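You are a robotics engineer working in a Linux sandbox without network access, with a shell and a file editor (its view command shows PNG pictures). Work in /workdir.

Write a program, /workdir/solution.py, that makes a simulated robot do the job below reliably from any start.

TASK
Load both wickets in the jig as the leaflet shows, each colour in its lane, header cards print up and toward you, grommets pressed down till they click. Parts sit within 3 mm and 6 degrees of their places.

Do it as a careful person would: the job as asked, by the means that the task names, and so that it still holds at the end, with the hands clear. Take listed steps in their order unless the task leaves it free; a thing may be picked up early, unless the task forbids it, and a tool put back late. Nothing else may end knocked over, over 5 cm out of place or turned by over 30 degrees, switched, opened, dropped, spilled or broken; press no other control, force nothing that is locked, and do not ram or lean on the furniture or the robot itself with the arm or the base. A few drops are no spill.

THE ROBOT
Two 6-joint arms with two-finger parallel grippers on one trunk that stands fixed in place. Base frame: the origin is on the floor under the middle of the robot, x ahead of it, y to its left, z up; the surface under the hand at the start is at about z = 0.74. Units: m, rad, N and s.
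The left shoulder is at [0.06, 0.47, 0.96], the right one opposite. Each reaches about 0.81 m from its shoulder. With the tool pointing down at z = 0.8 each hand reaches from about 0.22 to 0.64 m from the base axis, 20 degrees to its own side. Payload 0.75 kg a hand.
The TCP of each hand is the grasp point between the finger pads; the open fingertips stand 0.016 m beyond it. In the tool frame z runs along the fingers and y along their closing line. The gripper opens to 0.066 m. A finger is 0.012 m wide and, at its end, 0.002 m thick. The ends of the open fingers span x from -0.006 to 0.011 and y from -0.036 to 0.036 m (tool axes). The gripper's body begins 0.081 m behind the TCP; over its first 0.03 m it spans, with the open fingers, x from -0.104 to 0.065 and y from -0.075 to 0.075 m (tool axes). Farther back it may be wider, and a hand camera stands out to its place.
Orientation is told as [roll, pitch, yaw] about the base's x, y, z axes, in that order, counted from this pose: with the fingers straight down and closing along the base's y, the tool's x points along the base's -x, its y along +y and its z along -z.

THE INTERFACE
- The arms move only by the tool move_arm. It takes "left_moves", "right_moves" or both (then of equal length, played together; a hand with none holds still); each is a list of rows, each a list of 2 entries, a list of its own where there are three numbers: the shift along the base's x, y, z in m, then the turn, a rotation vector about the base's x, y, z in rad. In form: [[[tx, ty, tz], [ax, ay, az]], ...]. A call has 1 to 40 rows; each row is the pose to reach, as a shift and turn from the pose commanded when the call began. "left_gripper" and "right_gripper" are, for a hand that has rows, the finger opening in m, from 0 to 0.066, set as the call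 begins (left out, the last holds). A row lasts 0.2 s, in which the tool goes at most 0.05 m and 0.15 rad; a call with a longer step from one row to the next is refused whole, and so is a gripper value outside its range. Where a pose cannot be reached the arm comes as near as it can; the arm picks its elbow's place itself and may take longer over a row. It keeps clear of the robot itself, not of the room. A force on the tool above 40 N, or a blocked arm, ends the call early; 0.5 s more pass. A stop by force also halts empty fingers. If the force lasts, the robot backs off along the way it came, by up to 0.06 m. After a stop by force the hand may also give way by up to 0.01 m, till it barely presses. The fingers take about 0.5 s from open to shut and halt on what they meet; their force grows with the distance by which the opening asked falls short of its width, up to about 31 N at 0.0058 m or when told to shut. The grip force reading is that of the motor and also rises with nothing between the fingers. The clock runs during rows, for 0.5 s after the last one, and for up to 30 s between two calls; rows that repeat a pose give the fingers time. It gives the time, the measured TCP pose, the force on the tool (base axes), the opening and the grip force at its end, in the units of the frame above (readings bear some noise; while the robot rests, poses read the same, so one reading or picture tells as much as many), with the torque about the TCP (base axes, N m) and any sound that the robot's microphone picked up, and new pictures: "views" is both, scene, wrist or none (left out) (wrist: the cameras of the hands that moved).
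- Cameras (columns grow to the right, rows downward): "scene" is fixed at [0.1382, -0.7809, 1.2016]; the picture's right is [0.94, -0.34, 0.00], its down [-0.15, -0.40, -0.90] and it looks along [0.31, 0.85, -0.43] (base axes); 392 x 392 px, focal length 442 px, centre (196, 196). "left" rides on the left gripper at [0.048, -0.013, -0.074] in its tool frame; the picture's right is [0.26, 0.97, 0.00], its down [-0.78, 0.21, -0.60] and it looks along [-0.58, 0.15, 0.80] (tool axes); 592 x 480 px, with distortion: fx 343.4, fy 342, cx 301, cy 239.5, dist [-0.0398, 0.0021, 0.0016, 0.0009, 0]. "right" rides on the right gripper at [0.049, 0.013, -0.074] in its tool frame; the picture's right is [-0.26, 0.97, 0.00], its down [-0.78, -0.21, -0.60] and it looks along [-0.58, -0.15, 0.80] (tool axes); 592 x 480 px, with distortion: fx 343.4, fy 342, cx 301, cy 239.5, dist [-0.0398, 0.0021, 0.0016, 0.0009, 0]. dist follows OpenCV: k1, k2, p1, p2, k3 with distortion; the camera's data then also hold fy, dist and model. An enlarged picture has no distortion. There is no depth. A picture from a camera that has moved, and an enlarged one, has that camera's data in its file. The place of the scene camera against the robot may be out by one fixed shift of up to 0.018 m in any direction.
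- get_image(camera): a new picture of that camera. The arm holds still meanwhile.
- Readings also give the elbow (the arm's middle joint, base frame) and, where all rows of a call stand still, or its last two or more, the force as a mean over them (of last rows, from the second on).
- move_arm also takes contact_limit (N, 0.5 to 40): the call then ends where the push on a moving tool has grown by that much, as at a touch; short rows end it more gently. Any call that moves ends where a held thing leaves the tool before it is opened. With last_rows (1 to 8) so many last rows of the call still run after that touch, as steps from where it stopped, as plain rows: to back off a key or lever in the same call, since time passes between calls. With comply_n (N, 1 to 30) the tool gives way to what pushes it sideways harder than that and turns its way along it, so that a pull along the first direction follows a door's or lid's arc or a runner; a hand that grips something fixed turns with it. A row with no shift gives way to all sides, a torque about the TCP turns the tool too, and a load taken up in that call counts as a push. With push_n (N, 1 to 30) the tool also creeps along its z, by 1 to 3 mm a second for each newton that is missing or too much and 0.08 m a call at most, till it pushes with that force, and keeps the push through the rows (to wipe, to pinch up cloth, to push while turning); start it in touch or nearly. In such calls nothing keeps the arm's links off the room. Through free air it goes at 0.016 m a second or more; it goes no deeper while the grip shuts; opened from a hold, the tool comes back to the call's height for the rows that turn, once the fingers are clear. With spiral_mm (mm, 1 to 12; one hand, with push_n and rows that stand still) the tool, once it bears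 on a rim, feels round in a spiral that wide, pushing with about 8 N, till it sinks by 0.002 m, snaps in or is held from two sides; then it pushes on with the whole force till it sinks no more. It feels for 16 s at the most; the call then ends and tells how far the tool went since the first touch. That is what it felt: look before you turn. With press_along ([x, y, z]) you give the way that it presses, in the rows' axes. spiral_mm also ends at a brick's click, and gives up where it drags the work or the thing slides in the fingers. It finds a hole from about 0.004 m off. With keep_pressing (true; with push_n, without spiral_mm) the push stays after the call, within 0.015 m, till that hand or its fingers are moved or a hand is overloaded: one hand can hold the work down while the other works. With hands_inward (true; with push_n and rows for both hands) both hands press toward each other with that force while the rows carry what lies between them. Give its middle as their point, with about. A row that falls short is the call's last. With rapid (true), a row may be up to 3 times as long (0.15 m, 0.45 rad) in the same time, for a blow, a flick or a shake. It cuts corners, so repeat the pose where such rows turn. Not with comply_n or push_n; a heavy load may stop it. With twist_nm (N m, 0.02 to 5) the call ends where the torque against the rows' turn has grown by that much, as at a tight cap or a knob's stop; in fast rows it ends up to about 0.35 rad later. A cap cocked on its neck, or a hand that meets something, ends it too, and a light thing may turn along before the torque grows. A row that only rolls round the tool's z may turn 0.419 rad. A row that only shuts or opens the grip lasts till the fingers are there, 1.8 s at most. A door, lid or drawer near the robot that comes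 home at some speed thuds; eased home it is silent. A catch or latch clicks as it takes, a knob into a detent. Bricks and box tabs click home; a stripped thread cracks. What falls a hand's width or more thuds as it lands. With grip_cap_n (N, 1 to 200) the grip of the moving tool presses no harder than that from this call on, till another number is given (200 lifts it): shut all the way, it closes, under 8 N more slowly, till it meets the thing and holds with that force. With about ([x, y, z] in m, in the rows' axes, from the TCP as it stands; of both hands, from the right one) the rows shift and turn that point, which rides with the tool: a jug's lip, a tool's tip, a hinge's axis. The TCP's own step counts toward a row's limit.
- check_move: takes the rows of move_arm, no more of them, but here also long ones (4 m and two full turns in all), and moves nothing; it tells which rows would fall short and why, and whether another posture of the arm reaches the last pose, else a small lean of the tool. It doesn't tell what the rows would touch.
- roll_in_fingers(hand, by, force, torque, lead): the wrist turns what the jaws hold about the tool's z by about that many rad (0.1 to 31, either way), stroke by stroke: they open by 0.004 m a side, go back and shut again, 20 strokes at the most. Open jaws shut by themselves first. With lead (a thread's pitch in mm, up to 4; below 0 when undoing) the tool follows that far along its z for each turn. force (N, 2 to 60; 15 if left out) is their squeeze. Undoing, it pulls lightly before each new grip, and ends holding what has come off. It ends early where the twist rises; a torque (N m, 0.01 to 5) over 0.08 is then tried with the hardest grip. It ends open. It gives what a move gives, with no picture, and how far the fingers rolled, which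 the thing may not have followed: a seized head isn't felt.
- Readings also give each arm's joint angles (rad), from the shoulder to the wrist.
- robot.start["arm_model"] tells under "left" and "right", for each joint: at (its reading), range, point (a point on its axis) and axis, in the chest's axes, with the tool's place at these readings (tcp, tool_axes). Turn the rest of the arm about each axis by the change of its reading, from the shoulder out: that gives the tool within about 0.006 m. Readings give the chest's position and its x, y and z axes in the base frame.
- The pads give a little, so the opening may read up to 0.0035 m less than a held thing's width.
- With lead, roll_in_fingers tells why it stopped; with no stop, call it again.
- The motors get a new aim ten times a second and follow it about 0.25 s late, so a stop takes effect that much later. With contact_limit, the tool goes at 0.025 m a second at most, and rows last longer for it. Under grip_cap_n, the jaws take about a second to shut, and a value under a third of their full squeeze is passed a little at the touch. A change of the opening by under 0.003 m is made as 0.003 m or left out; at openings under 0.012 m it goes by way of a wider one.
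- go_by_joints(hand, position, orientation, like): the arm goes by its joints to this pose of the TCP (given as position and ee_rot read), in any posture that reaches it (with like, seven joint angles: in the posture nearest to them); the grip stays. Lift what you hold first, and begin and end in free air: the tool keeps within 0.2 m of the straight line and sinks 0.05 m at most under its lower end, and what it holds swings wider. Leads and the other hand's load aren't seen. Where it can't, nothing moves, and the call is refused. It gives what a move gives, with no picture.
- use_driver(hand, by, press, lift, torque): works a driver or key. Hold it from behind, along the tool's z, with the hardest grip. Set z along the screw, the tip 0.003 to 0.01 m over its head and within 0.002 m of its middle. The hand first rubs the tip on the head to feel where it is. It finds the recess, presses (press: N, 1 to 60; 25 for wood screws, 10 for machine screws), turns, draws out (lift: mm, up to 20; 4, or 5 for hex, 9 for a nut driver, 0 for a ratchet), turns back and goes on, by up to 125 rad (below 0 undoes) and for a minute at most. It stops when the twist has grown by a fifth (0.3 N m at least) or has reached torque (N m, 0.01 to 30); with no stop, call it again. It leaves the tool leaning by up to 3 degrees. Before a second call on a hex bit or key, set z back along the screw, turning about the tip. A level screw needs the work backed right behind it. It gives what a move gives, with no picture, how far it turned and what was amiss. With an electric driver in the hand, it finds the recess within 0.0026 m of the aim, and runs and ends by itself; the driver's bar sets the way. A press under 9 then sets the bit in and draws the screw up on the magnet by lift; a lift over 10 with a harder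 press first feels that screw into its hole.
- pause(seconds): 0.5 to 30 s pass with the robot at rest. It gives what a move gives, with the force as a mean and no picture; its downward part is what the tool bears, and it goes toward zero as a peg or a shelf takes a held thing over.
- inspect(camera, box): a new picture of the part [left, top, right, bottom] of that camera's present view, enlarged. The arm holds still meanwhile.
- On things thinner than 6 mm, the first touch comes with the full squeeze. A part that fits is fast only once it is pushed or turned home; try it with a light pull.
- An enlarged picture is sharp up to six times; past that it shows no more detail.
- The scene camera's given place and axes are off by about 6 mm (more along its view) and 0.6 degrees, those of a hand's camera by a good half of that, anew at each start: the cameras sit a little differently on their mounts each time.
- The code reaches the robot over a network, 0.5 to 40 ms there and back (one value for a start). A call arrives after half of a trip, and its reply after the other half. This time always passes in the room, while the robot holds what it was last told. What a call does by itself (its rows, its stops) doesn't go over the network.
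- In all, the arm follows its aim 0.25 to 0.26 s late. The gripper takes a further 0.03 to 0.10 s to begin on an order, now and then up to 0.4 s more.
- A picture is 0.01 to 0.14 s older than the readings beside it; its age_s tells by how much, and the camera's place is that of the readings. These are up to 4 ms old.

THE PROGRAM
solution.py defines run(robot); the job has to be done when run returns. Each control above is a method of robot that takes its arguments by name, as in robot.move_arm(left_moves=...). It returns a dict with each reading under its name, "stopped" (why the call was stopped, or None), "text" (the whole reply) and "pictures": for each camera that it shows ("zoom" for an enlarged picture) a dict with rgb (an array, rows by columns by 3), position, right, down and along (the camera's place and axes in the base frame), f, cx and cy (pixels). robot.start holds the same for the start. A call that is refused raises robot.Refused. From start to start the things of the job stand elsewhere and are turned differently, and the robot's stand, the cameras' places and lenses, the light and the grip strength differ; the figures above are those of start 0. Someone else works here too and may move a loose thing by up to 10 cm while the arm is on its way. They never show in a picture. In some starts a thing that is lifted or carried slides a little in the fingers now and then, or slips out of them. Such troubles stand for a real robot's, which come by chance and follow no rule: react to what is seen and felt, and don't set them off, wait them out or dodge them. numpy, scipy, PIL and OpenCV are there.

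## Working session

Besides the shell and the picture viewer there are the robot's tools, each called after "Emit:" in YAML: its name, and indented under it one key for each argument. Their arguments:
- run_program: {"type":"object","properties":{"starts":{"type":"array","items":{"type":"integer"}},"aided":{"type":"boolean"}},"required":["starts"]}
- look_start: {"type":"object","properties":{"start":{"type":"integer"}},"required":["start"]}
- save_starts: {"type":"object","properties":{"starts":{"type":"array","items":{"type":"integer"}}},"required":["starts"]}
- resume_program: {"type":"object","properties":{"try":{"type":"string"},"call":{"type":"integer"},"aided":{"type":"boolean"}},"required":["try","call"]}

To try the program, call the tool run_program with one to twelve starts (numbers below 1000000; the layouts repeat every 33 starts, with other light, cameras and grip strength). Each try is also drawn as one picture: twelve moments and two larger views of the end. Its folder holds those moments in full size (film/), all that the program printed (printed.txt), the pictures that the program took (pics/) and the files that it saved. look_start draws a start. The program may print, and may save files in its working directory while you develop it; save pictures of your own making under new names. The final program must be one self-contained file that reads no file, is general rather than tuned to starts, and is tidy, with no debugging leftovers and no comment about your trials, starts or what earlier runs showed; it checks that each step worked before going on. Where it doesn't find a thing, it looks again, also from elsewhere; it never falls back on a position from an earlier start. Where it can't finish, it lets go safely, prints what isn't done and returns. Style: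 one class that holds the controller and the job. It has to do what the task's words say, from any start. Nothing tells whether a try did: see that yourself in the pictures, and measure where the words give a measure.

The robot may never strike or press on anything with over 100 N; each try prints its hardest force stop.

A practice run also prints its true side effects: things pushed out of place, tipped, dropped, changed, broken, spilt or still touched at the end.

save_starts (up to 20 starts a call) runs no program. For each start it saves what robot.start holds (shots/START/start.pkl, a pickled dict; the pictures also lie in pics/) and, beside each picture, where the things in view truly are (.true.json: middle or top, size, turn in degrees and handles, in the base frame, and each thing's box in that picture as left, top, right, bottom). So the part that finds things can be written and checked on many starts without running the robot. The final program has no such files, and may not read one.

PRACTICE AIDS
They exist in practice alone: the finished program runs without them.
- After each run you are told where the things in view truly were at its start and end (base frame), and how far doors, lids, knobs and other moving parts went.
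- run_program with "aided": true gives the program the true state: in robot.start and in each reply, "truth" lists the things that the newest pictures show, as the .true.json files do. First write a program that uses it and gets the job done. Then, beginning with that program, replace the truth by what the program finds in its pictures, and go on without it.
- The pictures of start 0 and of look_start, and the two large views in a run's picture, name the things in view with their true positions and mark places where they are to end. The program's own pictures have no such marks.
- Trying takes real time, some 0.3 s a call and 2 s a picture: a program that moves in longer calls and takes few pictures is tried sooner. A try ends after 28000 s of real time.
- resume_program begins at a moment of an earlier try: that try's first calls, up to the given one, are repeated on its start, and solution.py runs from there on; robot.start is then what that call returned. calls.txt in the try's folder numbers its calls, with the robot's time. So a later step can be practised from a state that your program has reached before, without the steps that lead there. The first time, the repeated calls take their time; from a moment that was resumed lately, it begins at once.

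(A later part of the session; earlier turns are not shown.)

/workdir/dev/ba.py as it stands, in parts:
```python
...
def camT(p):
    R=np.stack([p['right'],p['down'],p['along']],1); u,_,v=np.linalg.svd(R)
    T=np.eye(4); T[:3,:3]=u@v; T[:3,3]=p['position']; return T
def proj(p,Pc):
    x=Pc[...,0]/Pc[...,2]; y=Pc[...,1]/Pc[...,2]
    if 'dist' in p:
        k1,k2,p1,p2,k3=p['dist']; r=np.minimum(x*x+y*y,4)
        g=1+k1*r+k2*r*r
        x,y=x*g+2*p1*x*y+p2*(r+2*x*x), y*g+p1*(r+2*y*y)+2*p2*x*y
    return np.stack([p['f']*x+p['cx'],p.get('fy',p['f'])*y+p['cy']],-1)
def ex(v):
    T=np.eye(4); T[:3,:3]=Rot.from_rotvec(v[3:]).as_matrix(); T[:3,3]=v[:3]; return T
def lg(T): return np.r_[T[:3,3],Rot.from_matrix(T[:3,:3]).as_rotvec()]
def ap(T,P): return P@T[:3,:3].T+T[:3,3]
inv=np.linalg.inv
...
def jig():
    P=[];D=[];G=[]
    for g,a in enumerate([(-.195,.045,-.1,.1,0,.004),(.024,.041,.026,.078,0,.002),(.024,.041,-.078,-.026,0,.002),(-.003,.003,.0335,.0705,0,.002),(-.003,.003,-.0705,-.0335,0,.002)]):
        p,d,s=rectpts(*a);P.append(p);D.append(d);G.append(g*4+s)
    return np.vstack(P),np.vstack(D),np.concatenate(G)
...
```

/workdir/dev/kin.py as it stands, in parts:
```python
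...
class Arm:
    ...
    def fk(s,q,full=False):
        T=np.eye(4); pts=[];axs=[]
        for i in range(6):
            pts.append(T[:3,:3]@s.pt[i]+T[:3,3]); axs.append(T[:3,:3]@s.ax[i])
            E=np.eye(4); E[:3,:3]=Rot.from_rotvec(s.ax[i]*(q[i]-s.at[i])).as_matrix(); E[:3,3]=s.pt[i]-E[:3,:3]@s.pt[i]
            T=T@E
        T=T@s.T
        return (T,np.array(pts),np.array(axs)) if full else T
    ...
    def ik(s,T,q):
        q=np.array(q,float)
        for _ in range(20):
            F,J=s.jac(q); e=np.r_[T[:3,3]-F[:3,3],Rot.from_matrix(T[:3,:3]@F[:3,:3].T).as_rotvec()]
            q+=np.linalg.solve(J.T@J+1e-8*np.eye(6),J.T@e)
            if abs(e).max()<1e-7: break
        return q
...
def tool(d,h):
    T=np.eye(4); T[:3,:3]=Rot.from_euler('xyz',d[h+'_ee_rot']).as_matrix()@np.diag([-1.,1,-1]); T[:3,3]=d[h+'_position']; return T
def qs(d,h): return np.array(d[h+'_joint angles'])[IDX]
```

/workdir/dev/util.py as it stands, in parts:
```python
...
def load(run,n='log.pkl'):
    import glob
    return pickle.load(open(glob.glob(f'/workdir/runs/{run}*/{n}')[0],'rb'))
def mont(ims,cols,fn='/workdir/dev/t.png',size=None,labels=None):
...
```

View /workdir/dev/t.png

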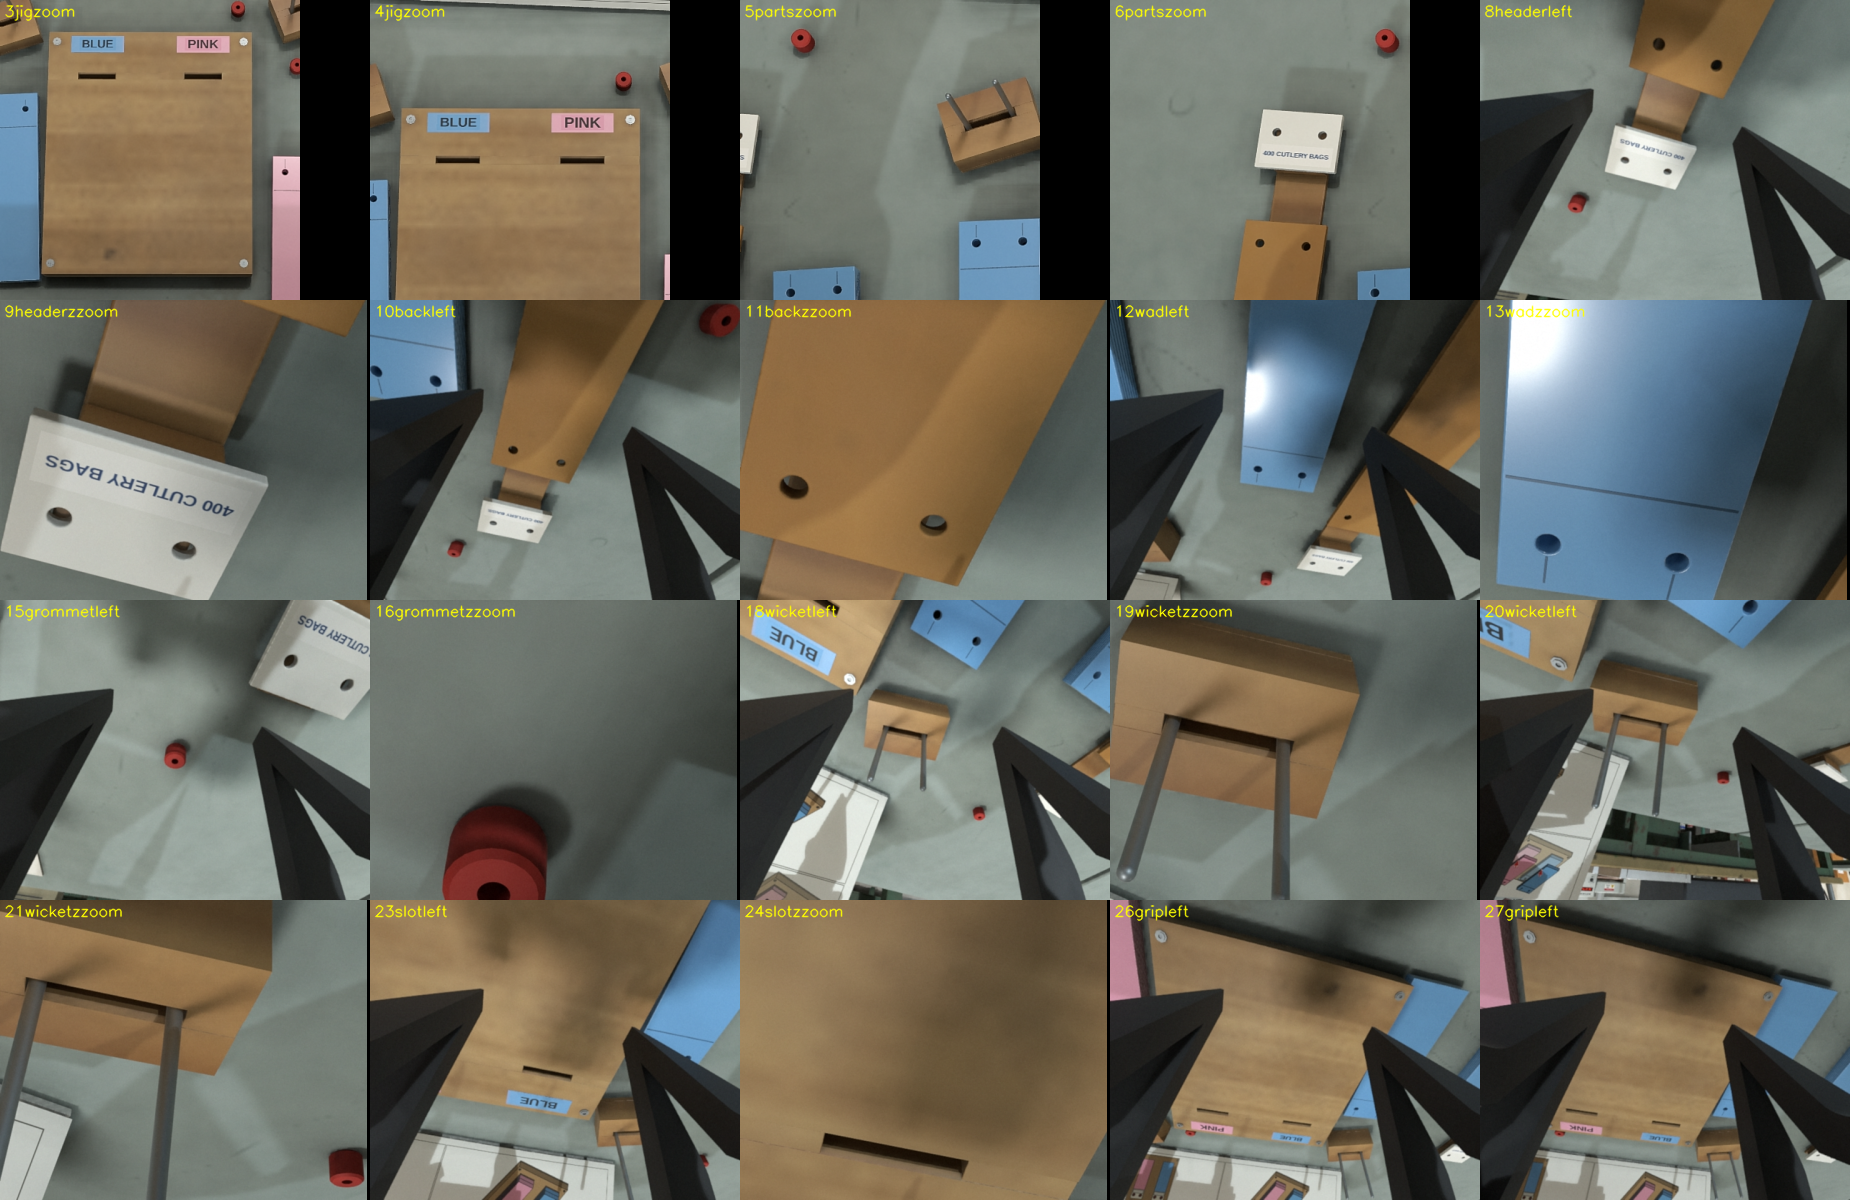

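```bash
cd /workdir/dev; cat ../runs/009_start0/pics/292_zoom.json | head -c 600; echo; python -c "
from kin import *
L=load('009_start0')
print(L[0]['arm_model']['right'].keys(), [k for k in L[0]['arm_model']])
import pickle
for s in (0,1,7):
  for h in ('left','right'):
    d=pickle.load(open(f'../shots/{s}/start.pkl','rb')); A=Arm(d,h); T,p,a=A.fk(np.zeros(6),True); print(s,d['chest position'],p.round(4).tolist(),a.round(3).tolist(),T.round(4)[:3].tolist())
print(A.rng)
print(set((tuple(d['chest position']),tuple(map(tuple,d['chest axes']))) for d in [pickle.load(open(f'../shots/{s}/start.pkl','rb')) for s in range(33)]))
ims=[];lab=[]
for i,d in enumerate(L):
    if d['tag']=='shape':
        for h,p in d.get('pictures',{}).items():
            ims.append(p['rgb']); lab.append(str(i))
print(len(ims),ims[0].shape)
mont(ims,2,size=(700,700),labels=lab)
"
```

```text
{"position": [0.1382, -0.7809, 1.2016], "right": [0.939, -0.344, 0.0], "down": [-0.1472, -0.4017, -0.9038], "along": [0.311, 0.8487, -0.4279], "f": 788.0, "cx": 176.4, "cy": 270.8, "age_s": 0.032}
dict_keys(['at', 'range', 'point', 'axis', 'slides', 'tcp', 'tool_axes']) ['left', 'right']
0 [0.0002, 0.0, 0.9599] [[0.0602, 0.47, 0.9118], [0.0602, 0.47, 0.9599], [0.1198, 0.47, 1.2599], [0.1197, 0.47, 1.4599], [0.1197, 0.47, 1.5599], [0.1197, 0.47, 1.6647]] [[0.0, 0.0, -1.0], [0.0, 1.0, 0.0], [0.0, 1.0, -0.0], [0.0, -0.0, -1.0], [0.0, 1.0, -0.0], [0.0, -0.0, -1.0]] [[1.0, 0.0007, -0.0009, 0.1196], [-0.0007, 1.0, 0.0001, 0.47], [0.0009, -0.0001, 1.0, 1.7596]]
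0 [0.0002, 0.0, 0.9599] [[0.0602, -0.47, 0.9119], [0.0602, -0.47, 0.9599], [0.1198, -0.47, 1.2599], [0.1198, -0.47, 1.4599], [0.1198, -0.4699, 1.5599], [0.1198, -0.4699, 1.6646]] [[0.0, 0.0, 1.0], [0.0, 1.0, 0.0], [0.0, 1.0, -0.0], [0.0, 0.0, 1.0], [-0.0, 1.0, -0.0], [0.0, 0.0, 1.0]] [[1.0, -0.0009, -0.0006, 0.1198], [0.0009, 1.0, 0.0001, -0.47], [0.0006, -0.0001, 1.0, 1.7596]]
1 [0.0, 0.0001, 0.9599] [[0.06, 0.4701, 0.9119], [0.06, 0.4701, 0.9599], [0.1195, 0.4701, 1.2599], [0.1195, 0.4701, 1.4599], [0.1195, 0.4701, 1.5599], [0.1195, 0.4701, 1.6647]] [[0.0, 0.0, -1.0], [0.0, 1.0, 0.0], [0.0, 1.0, -0.0], [0.0, -0.0, -1.0], [0.0, 1.0, -0.0], [0.0, -0.0, -1.0]] [[1.0, 0.0007, -0.0009, 0.1193], [-0.0007, 1.0, 0.0001, 0.4701], [0.0009, -0.0001, 1.0, 1.7597]]
1 [0.0, 0.0001, 0.9599] [[0.06, -0.4699, 0.9118], [0.06, -0.4699, 0.9599], [0.1196, -0.4699, 1.2599], [0.1195, -0.4699, 1.4598], [0.1195, -0.4699, 1.5598], [0.1195, -0.4699, 1.6646]] [[0.0, 0.0, 1.0], [-0.0, 1.0, 0.0], [-0.0, 1.0, 0.0], [-0.0, -0.0, 1.0], [-0.0, 1.0, -0.0], [0.0, 0.0, 1.0]] [[1.0, -0.0008, -0.0007, 0.1194], [0.0008, 1.0, 0.0, -0.47], [0.0007, -0.0, 1.0, 1.7596]]
7 [0.0, 0.0001, 0.9601] [[0.06, 0.4701, 0.9121], [0.06, 0.4701, 0.9601], [0.1196, 0.47, 1.2601], [0.1195, 0.4701, 1.4601], [0.1195, 0.4701, 1.5601], [0.1195, 0.4701, 1.6648]] [[0.0, 0.0, -1.0], [-0.0, 1.0, 0.0], [-0.0, 1.0, 0.0], [0.0, 0.0, -1.0], [0.0, 1.0, -0.0], [0.0, 0.0, -1.0]] [[1.0, 0.0007, -0.001, 0.1194], [-0.0007, 1.0, -0.0, 0.47], [0.001, 0.0, 1.0, 1.7598]]
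7 [0.0, 0.0001, 0.9601] [[0.06, -0.4699, 0.912], [0.06, -0.4699, 0.9601], [0.1196, -0.4699, 1.2601], [0.1195, -0.4699, 1.4601], [0.1195, -0.4699, 1.5601], [0.1195, -0.4699, 1.6649]] [[0.0, 0.0, 1.0], [-0.0, 1.0, 0.0], [-0.0, 1.0, 0.0], [-0.0, -0.0, 1.0], [0.0, 1.0, 0.0], [0.0, 0.0, 1.0]] [[1.0, -0.0007, -0.0008, 0.1194], [0.0007, 1.0, 0.0, -0.47], [0.0008, -0.0, 1.0, 1.7598]]
[[-3.0543  3.0543]
 [-1.8151  1.2217]
 [ 0.0349  3.1067]
 [-3.0543  3.0543]
 [-1.8326  2.1991]
 [-3.0543  3.0543]]
{((-0.0001, 0.0001, 0.9599), ((1.0, 0.0, 0.0), (0.0, 1.0, 0.0), (0.0, 0.0, 1.0))), ((-0.0, -0.0001, 0.9599), ((1.0, 0.0004, 0.0), (-0.0004, 1.0, 0.0), (0.0, 0.0, 1.0))), ((0.0001, 0.0001, 0.96), ((1.0, 0.0, 0.0), (0.0, 1.0, 0.0), (0.0, 0.0, 1.0))), ((0.0001, 0.0001, 0.9601), ((1.0, 0.0, 0.0), (0.0, 1.0, 0.0), (0.0, 0.0, 1.0))), ((0.0, 0.0001, 0.9599), ((1.0, 0.0, 0.0), (0.0, 1.0, 0.0), (0.0, 0.0, 1.0))), ((-0.0001, 0.0, 0.96), ((1.0, 0.0, 0.0), (0.0, 1.0, 0.0), (0.0, 0.0, 1.0))), ((0.0001, -0.0001, 0.96), ((1.0, 0.0, 0.0), (0.0, 1.0, 0.0), (0.0, 0.0, 1.0))), ((-0.0, 0.0001, 0.9598), ((1.0, 0.0, 0.0), (0.0, 1.0, 0.0), (0.0, 0.0, 1.0))), ((0.0, -0.0001, 0.9598), ((1.0, 0.0, 0.0), (0.0, 1.0, 0.0), (0.0, 0.0, 1.0))), ((0.0, 0.0001, 0.9601), ((1.0, 0.0, 0.0), (0.0, 1.0, 0.0), (0.0, 0.0, 1.0))), ((-0.0001, 0.0, 0.9599), ((1.0, 0.0, 0.0), (0.0, 1.0, 0.0), (0.0, 0.0, 1.0))), ((-0.0002, 0.0001, 0.9601), ((1.0, 0.0, 0.0), (0.0, 1.0, 0.0), (0.0, 0.0, 1.0))), ((0.0, 0.0, 0.9598), ((1.0, 0.0, 0.0), (0.0, 1.0, 0.0), (0.0, 0.0, 1.0))), ((0.0, 0.0001, 0.96), ((1.0, 0.0, 0.0), (0.0, 1.0, 0.0), (0.0, 0.0, 1.0))), ((-0.0001, 0.0001, 0.9599), ((1.0, 0.0004, 0.0), (-0.0004, 1.0, 0.0), (0.0, 0.0, 1.0))), ((-0.0001, -0.0001, 0.9598), ((1.0, 0.0, 0.0), (0.0, 1.0, 0.0), (0.0, 0.0, 1.0))), ((-0.0001, 0.0001, 0.96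), ((1.0, 0.0, 0.0), (0.0, 1.0, 0.0), (0.0, 0.0, 1.0))), ((0.0, -0.0001, 0.9599), ((1.0, 0.0, 0.0), (0.0, 1.0, 0.0), (0.0, 0.0, 1.0))), ((0.0, 0.0, 0.9601), ((1.0, 0.0, 0.0), (0.0, 1.0, 0.0), (0.0, 0.0, 1.0))), ((0.0001, 0.0001, 0.9599), ((1.0, 0.0, 0.0), (0.0, 1.0, 0.0), (0.0, 0.0, 1.0))), ((-0.0001, 0.0, 0.9602), ((1.0, 0.0, 0.0), (0.0, 1.0, 0.0), (0.0, 0.0, 1.0))), ((-0.0001, -0.0, 0.9599), ((1.0, 0.0004, 0.0), (-0.0004, 1.0, 0.0), (0.0, 0.0, 1.0))), ((0.0, 0.0002, 0.96), ((1.0, 0.0, 0.0), (0.0, 1.0, 0.0), (0.0, 0.0, 1.0))), ((-0.0, -0.0, 0.96), ((1.0, 0.0, 0.0), (0.0, 1.0, 0.0), (0.0, 0.0, 1.0))), ((-0.0001, -0.0001, 0.9601), ((1.0, 0.0, 0.0), (0.0, 1.0, 0.0), (0.0, 0.0, 1.0))), ((0.0002, 0.0, 0.9599), ((1.0, 0.0, 0.0), (0.0, 1.0, 0.0), (0.0, 0.0, 1.0))), ((0.0, -0.0001, 0.9601), ((1.0, 0.0, 0.0), (0.0, 1.0, 0.0), (0.0, 0.0, 1.0)))}
4 (392, 392, 3)
```

View /workdir/dev/t.png

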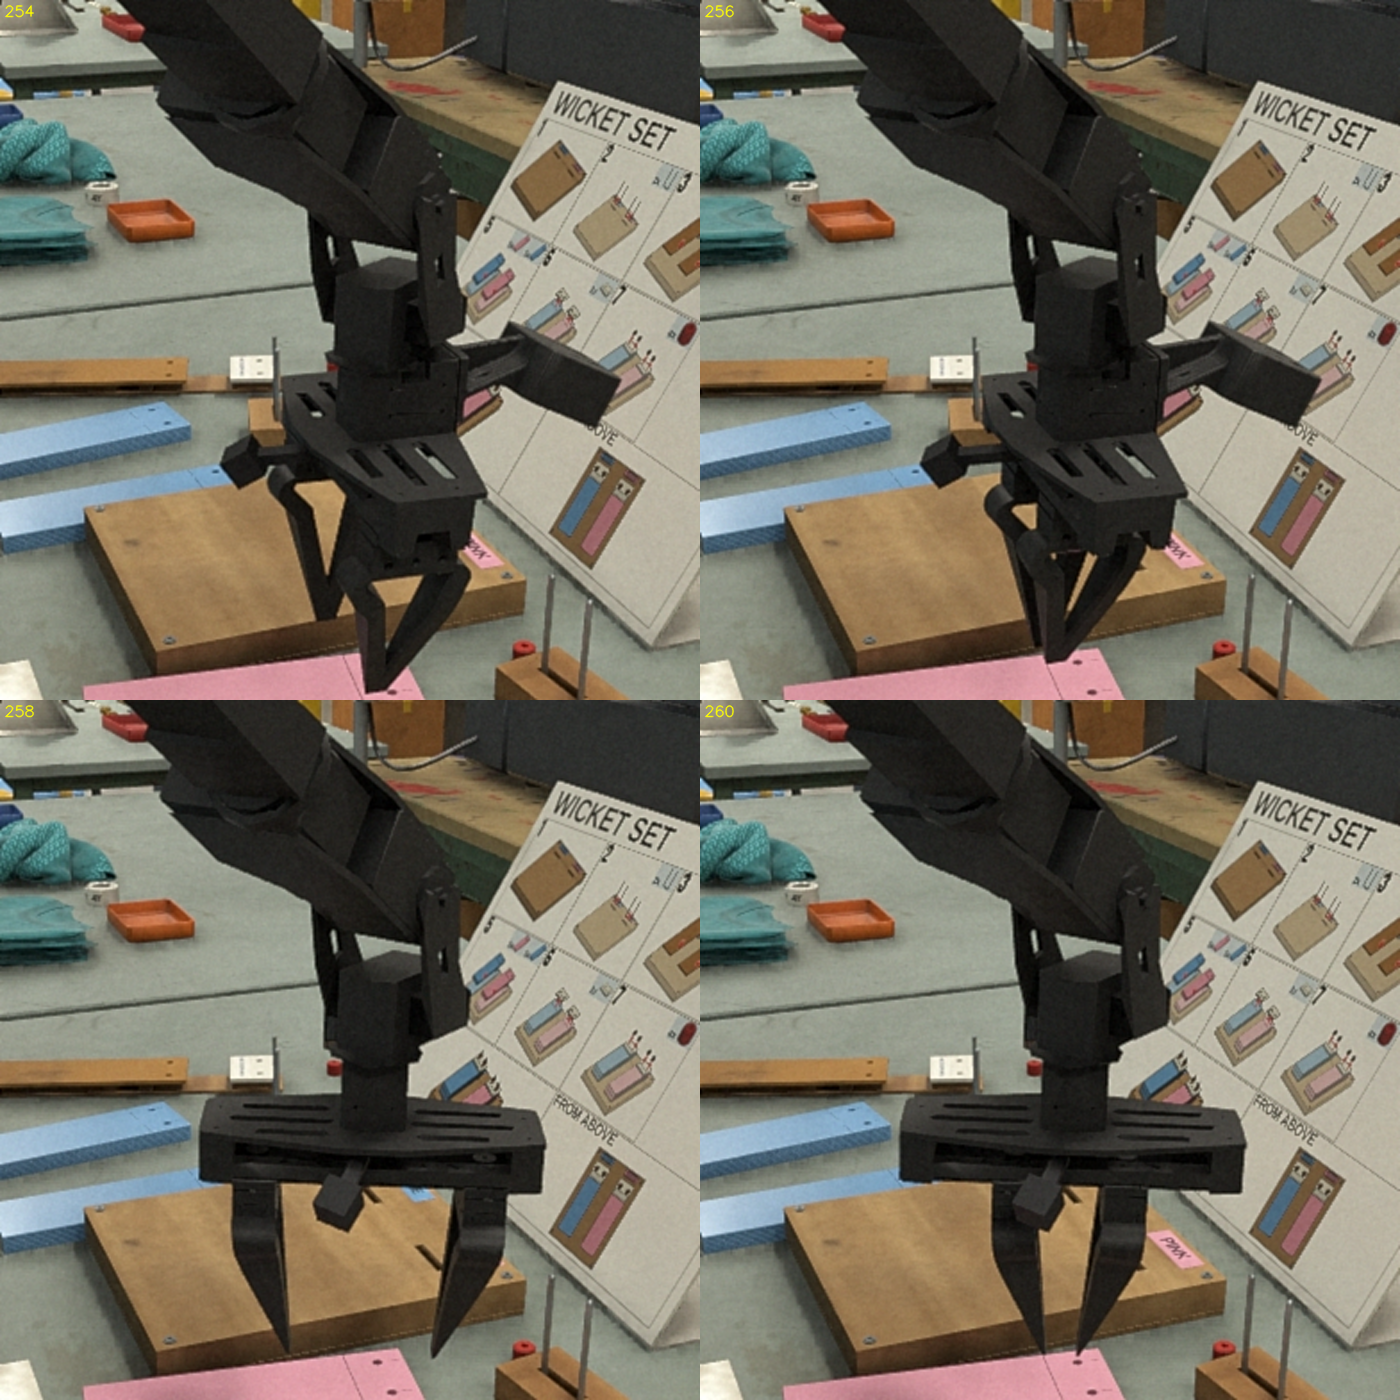

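```bash
cd /workdir/dev; cat > b1.py <<'E'
from kin import *
def Rz(a): return Rot.from_rotvec([0,0,a]).as_matrix()
def Ry(a): return Rot.from_rotvec([0,a,0]).as_matrix()
def fk(q,h,g):
    s=-1 if h=='left' else 1; a=q*[s,1,1,s,1,s]
    A=Rz(a[0])@Ry(a[1]); B=A@Ry(a[2]); R=B@Rz(a[3])@Ry(a[4])@Rz(a[5])
    T=np.eye(4); T[:3,:3]=R; T[:3,3]=np.array([g[0],-s*g[1],g[2]])+A@[g[3],0,g[4]]+B@[0,0,g[5]]+R@[g[7],g[8],g[6]]; return T
for run in ['007_start2','007_start6','010_start0']:
  L=load(run)
  for h in('left','right'):
    D=[d for d in L if d.get('hand')==h and h in d.get('pictures',{})]
    if not D: continue
    def f(g): return np.concatenate([(fk(qs(d,h),h,g)[:3,3]-d[h+'_position']) for d in D])
    g0=np.array([.06,.47,.96,.05955,.3,.3,.1998,0,0])
    s=least_squares(lambda g:np.r_[f(g),(g-g0)*.05],g0); print(run,h,len(D),s.x.round(5),f(s.x).reshape(-1,3).std(0)*1e3,f(g0).reshape(-1,3).mean(0)*1e3)
    E=np.array([lg(inv(fk(qs(d,h),h,g0))@tool(d,h)) for d in D]); print('  joints->tool',E.mean(0)*1e3,E.std(0)*1e3)
    M=np.array([lg(inv(tool(d,h))@camT(d['pictures'][h])) for d in D]); print('  tool->cam',M.mean(0)*1e3,M.std(0)*1e3)
    M=np.array([lg(inv(fk(qs(d,h),h,g0))@camT(d['pictures'][h])) for d in D]); print('  joints->cam',M.mean(0)*1e3,M.std(0)*1e3)
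L=load('010_start0'); 
for d in L[3:12]: print(d['left_position'],d['left_ee_rot'],qs(d,'left'),d['pictures']['left']['position'])
E
python b1.py
```

```text
007_start2 left 30 [ 0.0603  0.47    0.96    0.0596  0.3001  0.2998  0.1999 -0.     -0.0001] [0.2163 0.2217 0.2996] [-0.183  -0.0514 -0.0363]
  joints->tool [-0.1584  0.0566 -0.0461 -0.0284 -0.767  -1.0604] [0.2415 0.225  0.301  1.2886 1.2694 0.8272]
  tool->cam [  48.9244  -12.5007  -74.772  -544.8558 -419.2237 1264.194 ] [0.2504 0.2511 0.1639 0.8376 0.9164 0.7799]
  joints->cam [  48.8101  -12.4981  -74.7802 -545.5389 -419.5102 1263.0104] [0.3556 0.276  0.3234 0.8991 1.1833 0.8128]
007_start2 right 30 [ 0.0601  0.4699  0.9597  0.0593  0.3001  0.3     0.1995 -0.      0.0001] [0.3028 0.1743 0.3711] [-0.051  -0.0622 -0.1637]
  joints->tool [-0.0726  0.0737 -0.1613 -0.0346 -0.9066  0.7939] [0.2331 0.2826 0.3638 0.8394 0.9539 1.0016]
  tool->cam [  48.4481   12.8504  -73.693  -448.9272 -583.3116 1758.7617] [0.141  0.119  0.1877 0.9629 0.7893 0.6929]
  joints->cam [  48.432    12.9601  -73.8107 -449.5936 -584.174  1759.4088] [0.244  0.2638 0.3548 1.1336 0.8322 0.9001]
007_start6 left 30 [0.0602 0.4695 0.9595 0.0597 0.3002 0.2995 0.1994 0.0002 0.0002] [0.244  0.2505 0.2845] [ 0.033   0.0869 -0.0442]
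  joints->tool [ 0.0395 -0.055  -0.0447  0.2163 -0.8747 -0.8497] [0.2702 0.278  0.2999 1.0508 1.0015 1.0383]
  tool->cam [  48.2302  -12.3732  -75.0094 -543.9329 -418.8086 1262.4907] [0.3978 0.2513 0.1716 1.008  0.6309 0.7229]
  joints->cam [  48.3248  -12.453   -75.0146 -544.4463 -419.4029 1261.4194] [0.3807 0.2994 0.2835 1.075  0.9955 0.9324]
007_start6 right 30 [ 0.0598  0.4703  0.9593  0.0595  0.3004  0.3003  0.1994 -0.0001  0.    ] [0.3069 0.2623 0.3223] [-0.0982  0.0233  0.0101]
  joints->tool [-0.0982 -0.0605 -0.023   0.2606 -0.7762  1.1027] [0.3009 0.3434 0.2923 0.8033 0.9504 0.8776]
  tool->cam [  48.4713   12.7624  -73.6459 -448.0824 -582.0645 1757.3804] [0.2059 0.2079 0.186  0.7856 0.8326 0.5698]
  joints->cam [  48.4161   12.7745  -73.628  -448.3574 -583.1843 1758.2325] [0.2787 0.3254 0.3391 0.9991 1.049  0.7882]
010_start0 left 144 [ 0.0614  0.4659  0.9581  0.0551  0.2966  0.2987  0.1979 -0.0033 -0.0011] [0.2925 0.2666 0.3109] [-0.042   0.0362 -0.0478]
  joints->tool [-0.0529 -0.0353 -0.0365  0.071  -0.7711 -0.6314] [0.3049 0.2669 0.3043 0.8859 0.8901 1.0977]
  tool->cam [  47.4485  -12.6535  -74.8547 -543.0589 -419.266  1264.4902] [0.1559 0.1555 0.1556 0.6567 0.6347 0.6693]
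  joints->cam [  47.4454  -12.7135  -74.8555 -543.5964 -419.7541 1263.6912] [0.2781 0.2304 0.2898 0.6751 0.8937 0.8322]
[0.378, 0.1215, 0.8856] [0.007, -0.254, -0.011] [ 0.916  0.401  1.632 -0.248  0.97   1.033] [0.3133 0.1087 0.9459]
[0.3777, 0.1213, 0.8855] [0.007, -0.255, -0.005] [ 0.918  0.401  1.632 -0.248  0.97   1.038] [0.313  0.1084 0.9459]
[0.3773, 0.1208, 0.8853] [0.007, -0.255, -0.005] [ 0.92   0.401  1.634 -0.248  0.97   1.04 ] [0.3125 0.1081 0.9458]
[0.3766, 0.1204, 0.8846] [0.007, -0.252, -0.01] [ 0.92   0.403  1.634 -0.244  0.969  1.033] [0.3121 0.1082 0.9451]
[0.3766, 0.1204, 0.8845] [0.007, -0.252, -0.01] [ 0.92   0.403  1.634 -0.244  0.969  1.033] [0.312  0.1082 0.945 ]
[0.3765, 0.1204, 0.8845] [0.007, -0.252, -0.01] [ 0.92   0.403  1.634 -0.244  0.969  1.033] [0.312  0.1082 0.9449]
[0.3765, 0.1204, 0.8844] [0.007, -0.252, -0.01] [ 0.92   0.403  1.634 -0.244  0.969  1.033] [0.312  0.1082 0.9449]
[0.3765, 0.1204, 0.8843] [0.007, -0.252, -0.01] [ 0.92   0.403  1.634 -0.244  0.969  1.033] [0.3119 0.1082 0.9448]
[0.3764, 0.1204, 0.8842] [0.009, -0.25, -0.014] [ 0.92   0.403  1.634 -0.244  0.969  1.031] [0.3119 0.1083 0.9447]
```

```bash
cd /workdir/dev; cat > b2.py <<'E'
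from kin import *
import json
out={}
tabs=[]
for s in range(33):
    d=pickle.load(open(f'../shots/{s}/start.pkl','rb'))
    for h in('left','right'):
        p=d['pictures'][h]; im=cv2.blur(p['rgb'].astype('f'),(3,3))
        g=np.stack(np.meshgrid(np.arange(.2,.7,.005),np.arange(-.4,.55,.005),[.74]),-1).reshape(-1,3)
        uv=proj(p,ap(inv(camT(p)),g)); m=(uv>0).all(1)&(uv<[591,479]).all(1); c=im[uv[m,1].astype(int),uv[m,0].astype(int)]; c=c[c.max(1)>60]
        l=np.log(c+4); ch=np.c_[l[:,0]-l[:,1],l[:,2]-l[:,1]]
        H,a,b=np.histogram2d(ch[:,0],ch[:,1],np.arange(-.3,.3,.01)); H=cv2.GaussianBlur(H,(0,0),1.5); i,j=np.unravel_index(H.argmax(),H.shape)
        k=np.linalg.norm(ch-[a[i]+.005,b[j]+.005],axis=1)<.03; tab=np.median(c[k],0); tabs.append(np.r_[tab,a[i],b[j],k.mean()])
        for t in json.load(open(f'../shots/{s}/pics/000_{h}.true.json'))['things']:
            b=t['box']; u,v=(b[0]+b[2])//2,(b[1]+b[3])//2
            if min(b[:2])<=1 or b[2]>=590 or b[3]>=478: continue
            c=im[int(v),int(u)]
            if c.max()<45: continue
            l=np.log(c+4)-np.log(tab+4); out.setdefault(t['name'],[]).append([l[0]-l[1],l[2]-l[1],l[1]])
print(np.percentile(tabs,[0,10,50,90,100],axis=0))
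for k,v in out.items(): print(k,len(v)); print(np.percentile(v,[10,25,50,75,90],axis=0).T.round(2))
E
python b2.py; python - <<'E'
import json
print(json.load(open('/workdir/shots/3/pics/000_left.true.json'))['things'][:2])
for s in range(33):
    for t in json.load(open(f'/workdir/shots/{s}/pics/000_scene.true.json'))['things']:
        if t['name']=='leaflet': print(s,t['centre'],t['yaw'],end='; ')
E
```

```text
[{'name': 'wire wicket', 'centre': [0.503, 0.382, 0.786], 'size': [0.036, 0.004, 0.082], 'yaw': -121.0, 'tilt': 0, 'foot_top_z': [0.745, 0.827], 'box': [368, 225, 397, 274]}, {'name': 'backing card', 'centre': [0.33, 0.531, 0.756], 'size': [0.056, 0.186, 0.004], 'yaw': -76.0, 'tilt': 0, 'foot_top_z': [0.754, 0.758], 'box': [507, 28, 612, 208]}]
25 [0.681, 0.003, 0.873] -92.0; Traceback (most recent call last):
  File "/workdir/dev/b2.py", line 15, in <module>
    b=t['box']; u,v=(b[0]+b[2])//2,(b[1]+b[3])//2
      ~^^^^^^^
KeyError: 'box'
```

```bash
cd /workdir/dev; sed -i "s/            b=t\['box'\];/            if 'box' not in t: continue\n            b=t['box'];/" b2.py; python b2.py; python - <<'E'
import json
for s in range(33):
  for c in('left','right','scene'):
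    for t in json.load(open(f'/workdir/shots/{s}/pics/000_{c}.true.json'))['things']:
        if t['name']=='leaflet': print(s,t['centre'],t['yaw'],end='; ')
E
```

```text
[[110.     113.1111 102.3333  -0.12    -0.17     0.3127]
 [118.3889 124.2778 114.2222  -0.1     -0.1      0.4014]
 [133.0833 141.7778 133.2222  -0.06    -0.07     0.5284]
 [158.8333 163.     157.3333  -0.02    -0.025    0.658 ]
 [175.6667 186.3333 180.       0.1      0.       0.8081]]
wire wicket 59
[[-0.    0.    0.02  0.22  0.32]
 [-0.28 -0.18 -0.01 -0.    0.  ]
 [-0.28 -0.2  -0.08 -0.01  0.07]]
rubber grommet 108
[[ 0.88  0.92  0.96  0.98  1.02]
 [-0.06 -0.05 -0.03 -0.02 -0.02]
 [-1.01 -0.91 -0.81 -0.76 -0.68]]
wire holder 58
[[ 0.26  0.28  0.3   0.31  0.32]
 [-0.34 -0.32 -0.28 -0.25 -0.2 ]
 [-0.49 -0.21 -0.13 -0.09 -0.06]]
header card 55
[[0.05 0.06 0.07 0.07 0.08]
 [0.   0.01 0.02 0.03 0.04]
 [0.37 0.41 0.45 0.49 0.53]]
card rest 32
[[ 0.24  0.26  0.28  0.31  0.33]
 [-0.34 -0.25 -0.22 -0.19 -0.18]
 [-0.46 -0.34 -0.24 -0.18 -0.13]]
blue bag wad 29
[[-0.32 -0.31 -0.31 -0.29 -0.27]
 [ 0.26  0.27  0.28  0.29  0.3 ]
 [ 0.    0.04  0.08  0.13  0.23]]
backing card 21
[[ 0.31  0.32  0.33  0.33  0.35]
 [-0.4  -0.39 -0.38 -0.36 -0.35]
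 [-0.31 -0.27 -0.21 -0.2  -0.14]]
pink bag wad 19
[[0.04 0.07 0.32 0.36 0.37]
 [0.07 0.08 0.15 0.16 0.16]
 [0.12 0.14 0.3  0.54 0.61]]
25 [0.681, 0.003, 0.873] -92.0; 25 [0.681, 0.003, 0.873] -92.0; 25 [0.681, 0.003, 0.873] -92.0; 
```

```bash
cd /workdir/dev; python -c "
from util import *
L=load('006_start1')
D=[d for d in L if d['tag']=='grip']
ims=[(255*(d['pictures']['left']['rgb']/255.)**.5).astype('u1') for d in D]
print([d['left_gripper_width'] for d in D])
mont([ims[i] for i in (0,2,3,5,6,7)],3,labels=[D[i]['left_gripper_width'] for i in (0,2,3,5,6,7)])
"
```

```text
[0.0659, 0.056, 0.0461, 0.036, 0.0239, 0.014, 0.0041, 0.0]
```

View /workdir/dev/t.png

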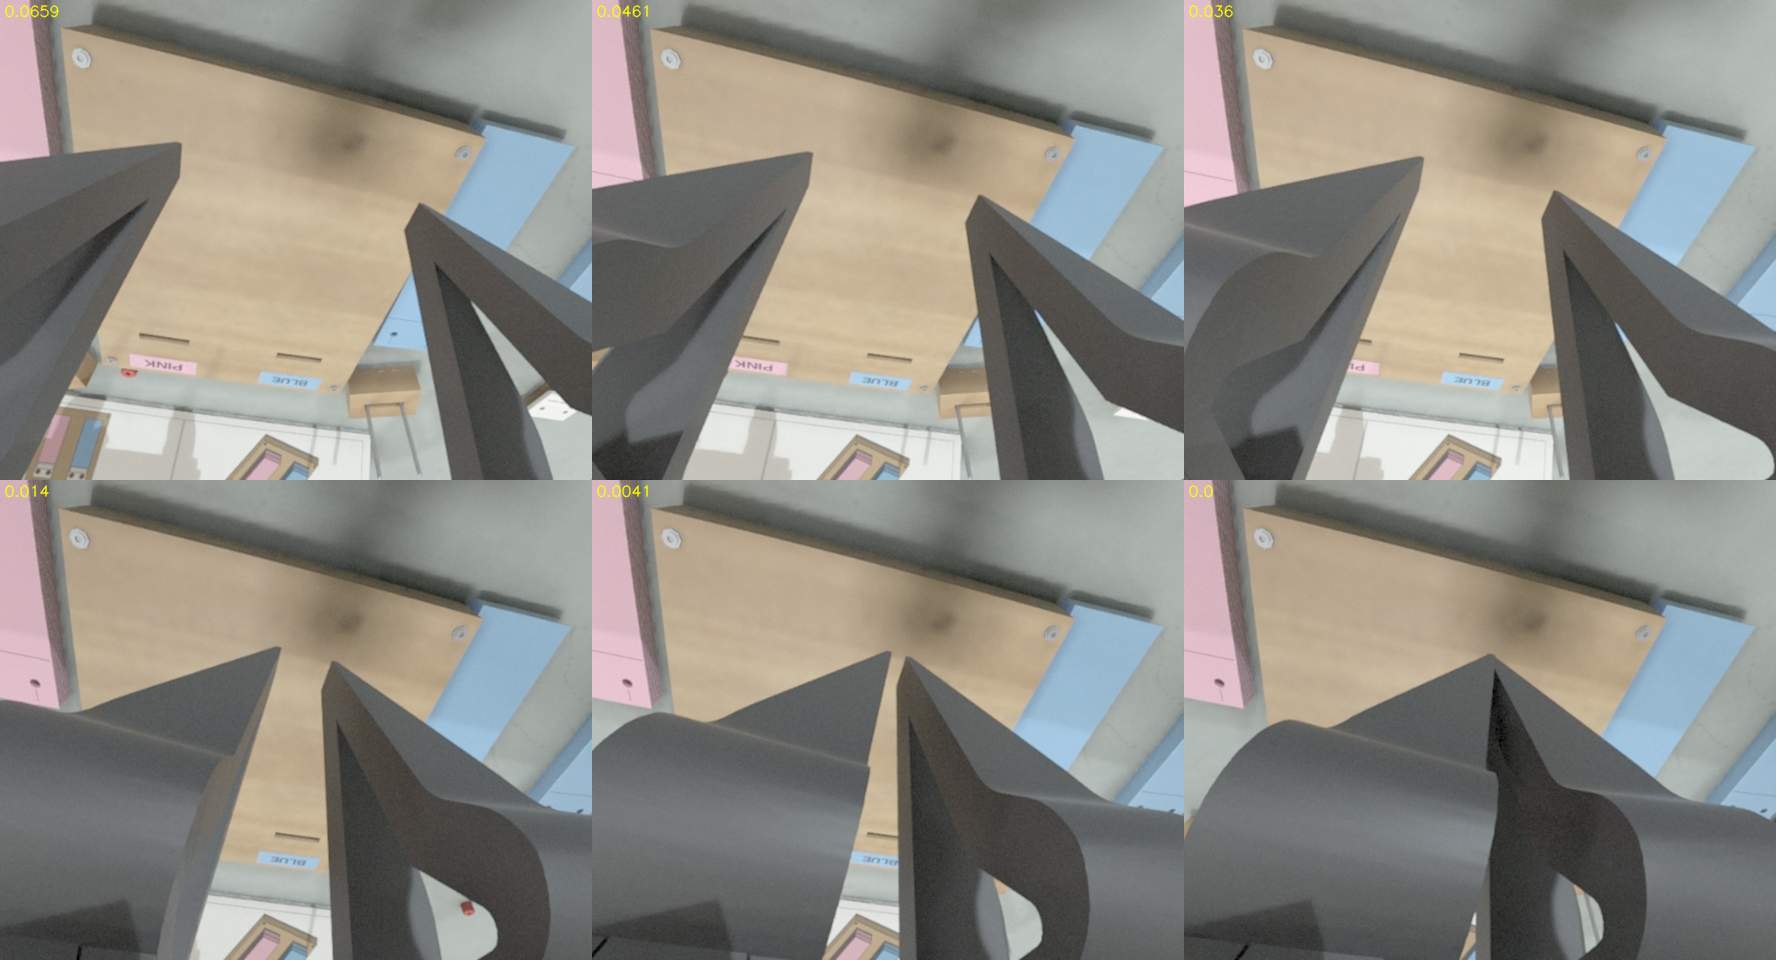

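```bash
cd /workdir/dev; cat > b3.py <<'E'
from kin import *
P,Dd,G=jig()
L=load('005_start1'); h='left'; A=Arm(L[0],h); D=pickle.load(open('fit005.pkl','rb'))
print(type(D),len(D),D[0].keys() if isinstance(D[0],dict) else type(D[0]))
J0=np.eye(4); J0[:3,3]=np.median([(d['C']@d['T'])[:3,3] for d in D],0); J0[2,3]=.766
mt=ex(np.mean([lg(d['mount']) for d in D],0)); p=dict(L[D[0]['i']]['pictures'][h]); p['cx']-=.5;p['cy']-=.5
for d in D: d['qq']=A.ik(d['C']@inv(mt),d['q'])
def jigres(x):
    J=J0@ex(x[:6]*[1,1,1,0,0,1]); o=[]
    for d in D:
        C=A.fk(d['qq']+x[12:18])@mt@ex(x[6:12]); m=G[d['m']]<12
        o.append(((proj(p,ap(inv(C)@J,P[d['m']]))-d['tg'])*d['n']).sum(1)[m])
    return np.r_[np.concatenate(o)*.5,x[:6]/.03,x[6:9]/.004,x[9:12]/.01,x[12:18]/.03]
s=least_squares(jigres,np.zeros(18),x_scale=1e-3,loss='soft_l1',max_nfev=10)
s=least_squares(jigres,s.x,x_scale=1e-3,loss='cauchy',f_scale=.3,max_nfev=15)
M=mt@ex(s.x[6:12]); print(s.x,M)
L=load('006_start1'); V=[d for d in L if d['tag']=='grip'][:7]
K=np.array([[p['f'],0,p['cx']],[0,p['fy'],p['cy']],[0,0,1]])
def verts(g,w,sg):
    xf,xr,zt,t,y0,kf,kr,ki,ko=g; s=.055
    return np.array([[x,sg*(w/2+y0+y),z] for x,y,z in [(xf,0,zt),(xr,0,zt),(xf,t,zt),(xr,t,zt),(xf-kf*s,ki*s,zt-s),(xr+kr*s,ki*s,zt-s),(xf-kf*s,t+ko*s,zt-s),(xr+kr*s,t+ko*s,zt-s)]])
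def sd(pts,poly):
    hull=poly[cv2.convexHull(poly.astype('f')*1000,returnPoints=False)[:,0]]; e=np.roll(hull,-1,0)-hull; n=np.c_[e[:,1],-e[:,0]]/np.linalg.norm(e,axis=1)[:,None]
    return ((pts[:,None]-hull)*n).sum(2).max(1)
B=[]
for d in V:
    im=cv2.GaussianBlur(d['pictures'][h]['rgb'].astype('f').max(2),(0,0),.7)
    big=cv2.resize(im,None,fx=4,fy=4,interpolation=cv2.INTER_LINEAR)
    cs,_=cv2.findContours((big<92).astype('u1'),cv2.RETR_EXTERNAL,cv2.CHAIN_APPROX_NONE); c=np.vstack([c[::6,0] for c in cs if len(c)>2000]); c=(c+.5)/4-.5
    c=c[(c>3).all(1)&(c<[588,476]).all(1)]
    B.append(cv2.undistortPoints(c[:,None].astype('f8'),K,np.array(p['dist']))[:,0]*343)
g0=np.array([-.003,.008,.0155,.001,0,.3,.3,.08,.3])
def pr(v,w,sg):
    Q=ap(inv(ex(np.r_[0,v[9],0,0,0,v[10]])@M),verts(v[:9],w,sg)); return Q[:,:2]/Q[:,2:]*343
def f(v):
    return np.concatenate([np.minimum(*[sd(b,pr(v,d['left_gripper_width'],sg)) for sg in(1,-1)]) for b,d in zip(B,V)]+[(v[:9]-g0)/[.01,.01,.01,.002,.001,1,1,1,1]])
v=np.r_[g0,0,0]
for sc in(10,3,1,.5):
    s=least_squares(f,v,x_scale=[1e-3]*5+[.02]*4+[1e-3,.01],loss='cauchy',f_scale=sc); v=s.x; print(v.round(5),np.median(abs(s.fun)))
ims=[]
for d in V[::2]+V[5:6]:
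    im=cv2.undistort(d['pictures'][h]['rgb'],K,np.array(p['dist'])); im=(255*(im/255.)**.5).astype('u1')
    for sg in(1,-1):
        u=(pr(v,d['left_gripper_width'],sg)/343*[p['f'],p['fy']]+[p['cx'],p['cy']]).round().astype(int)
        for a,b in[(0,1),(0,4),(1,5),(3,7),(2,6),(4,5),(5,7)]: cv2.line(im,tuple(u[a]),tuple(u[b]),(0,255,0))
    ims.append(im)
mont(ims,3)
E
python b3.py
```

```text
<class 'list'> 36 dict_keys(['T', 'm', 'tg', 'n', 'sd'])Traceback (most recent call last):
  File "/workdir/dev/b3.py", line 5, in <module>
    J0=np.eye(4); J0[:3,3]=np.median([(d['C']@d['T'])[:3,3] for d in D],0); J0[2,3]=.766
                                       ~^^^^^
KeyError: 'C'
```

View /workdir/dev/t.png

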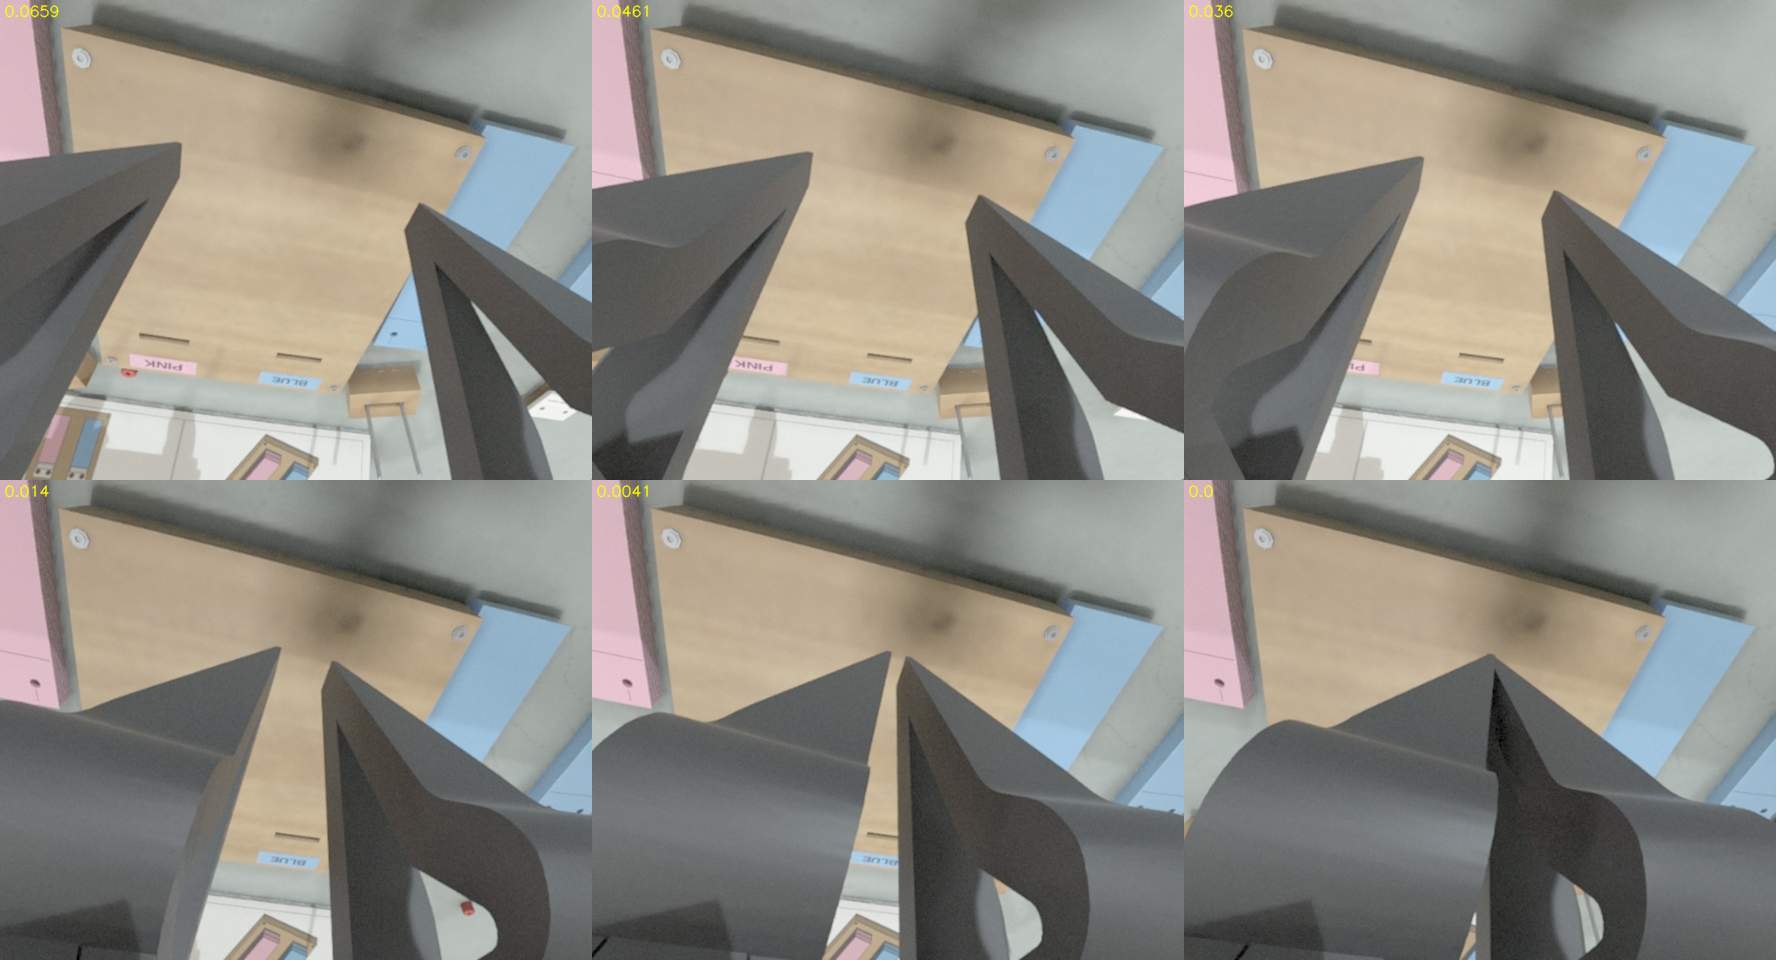

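```bash
cd /workdir/dev; python - <<'E'
s=open('b3.py').read()
s=s.replace("J0=np.eye(4);","""I=[i for i,d in enumerate(L) if i>0 and h in d.get('pictures',{})][-36:]
for i,d in zip(I,D): d['i']=i; d['C']=camT(L[i]['pictures'][h]); d['q']=qs(L[i],h); d['mount']=inv(tool(L[i],h))@d['C']
J0=np.eye(4);""",1)
open('b3.py','w').write(s)
E
python b3.py
```

```text
<class 'list'> 36 dict_keys(['T', 'm', 'tg', 'n', 'sd'])
[-0.0044  0.0002 -0.0004 -0.      0.     -0.0018  0.0003 -0.0037  0.0058 -0.0081  0.0004  0.0007 -0.0033 -0.0017  0.0093  0.0213  0.0004 -0.0171] [[ 0.2561 -0.7715 -0.5824  0.048 ]
 [ 0.9667  0.2042  0.1544 -0.0118]
 [-0.0002 -0.6026  0.7981 -0.068 ]
 [ 0.      0.      0.      1.    ]]
[ 0.0003  0.0123  0.0154  0.     -0.0003  0.4657  0.1354  0.1131  0.4878 -0.0003 -0.0076] 48.97187273146394
[-0.0006  0.0098  0.0146  0.     -0.0002  0.4005  0.1803  0.1091  0.4951 -0.0002 -0.0077] 53.31912581115202
[-0.001   0.0089  0.0149  0.0016 -0.0001  0.3792  0.1945  0.1064  0.4578 -0.0002 -0.007 ] 53.869732731276486
[-0.0011  0.0088  0.0151  0.0017 -0.0001  0.3735  0.1954  0.105   0.455  -0.0002 -0.0072] 53.81850188985749
```

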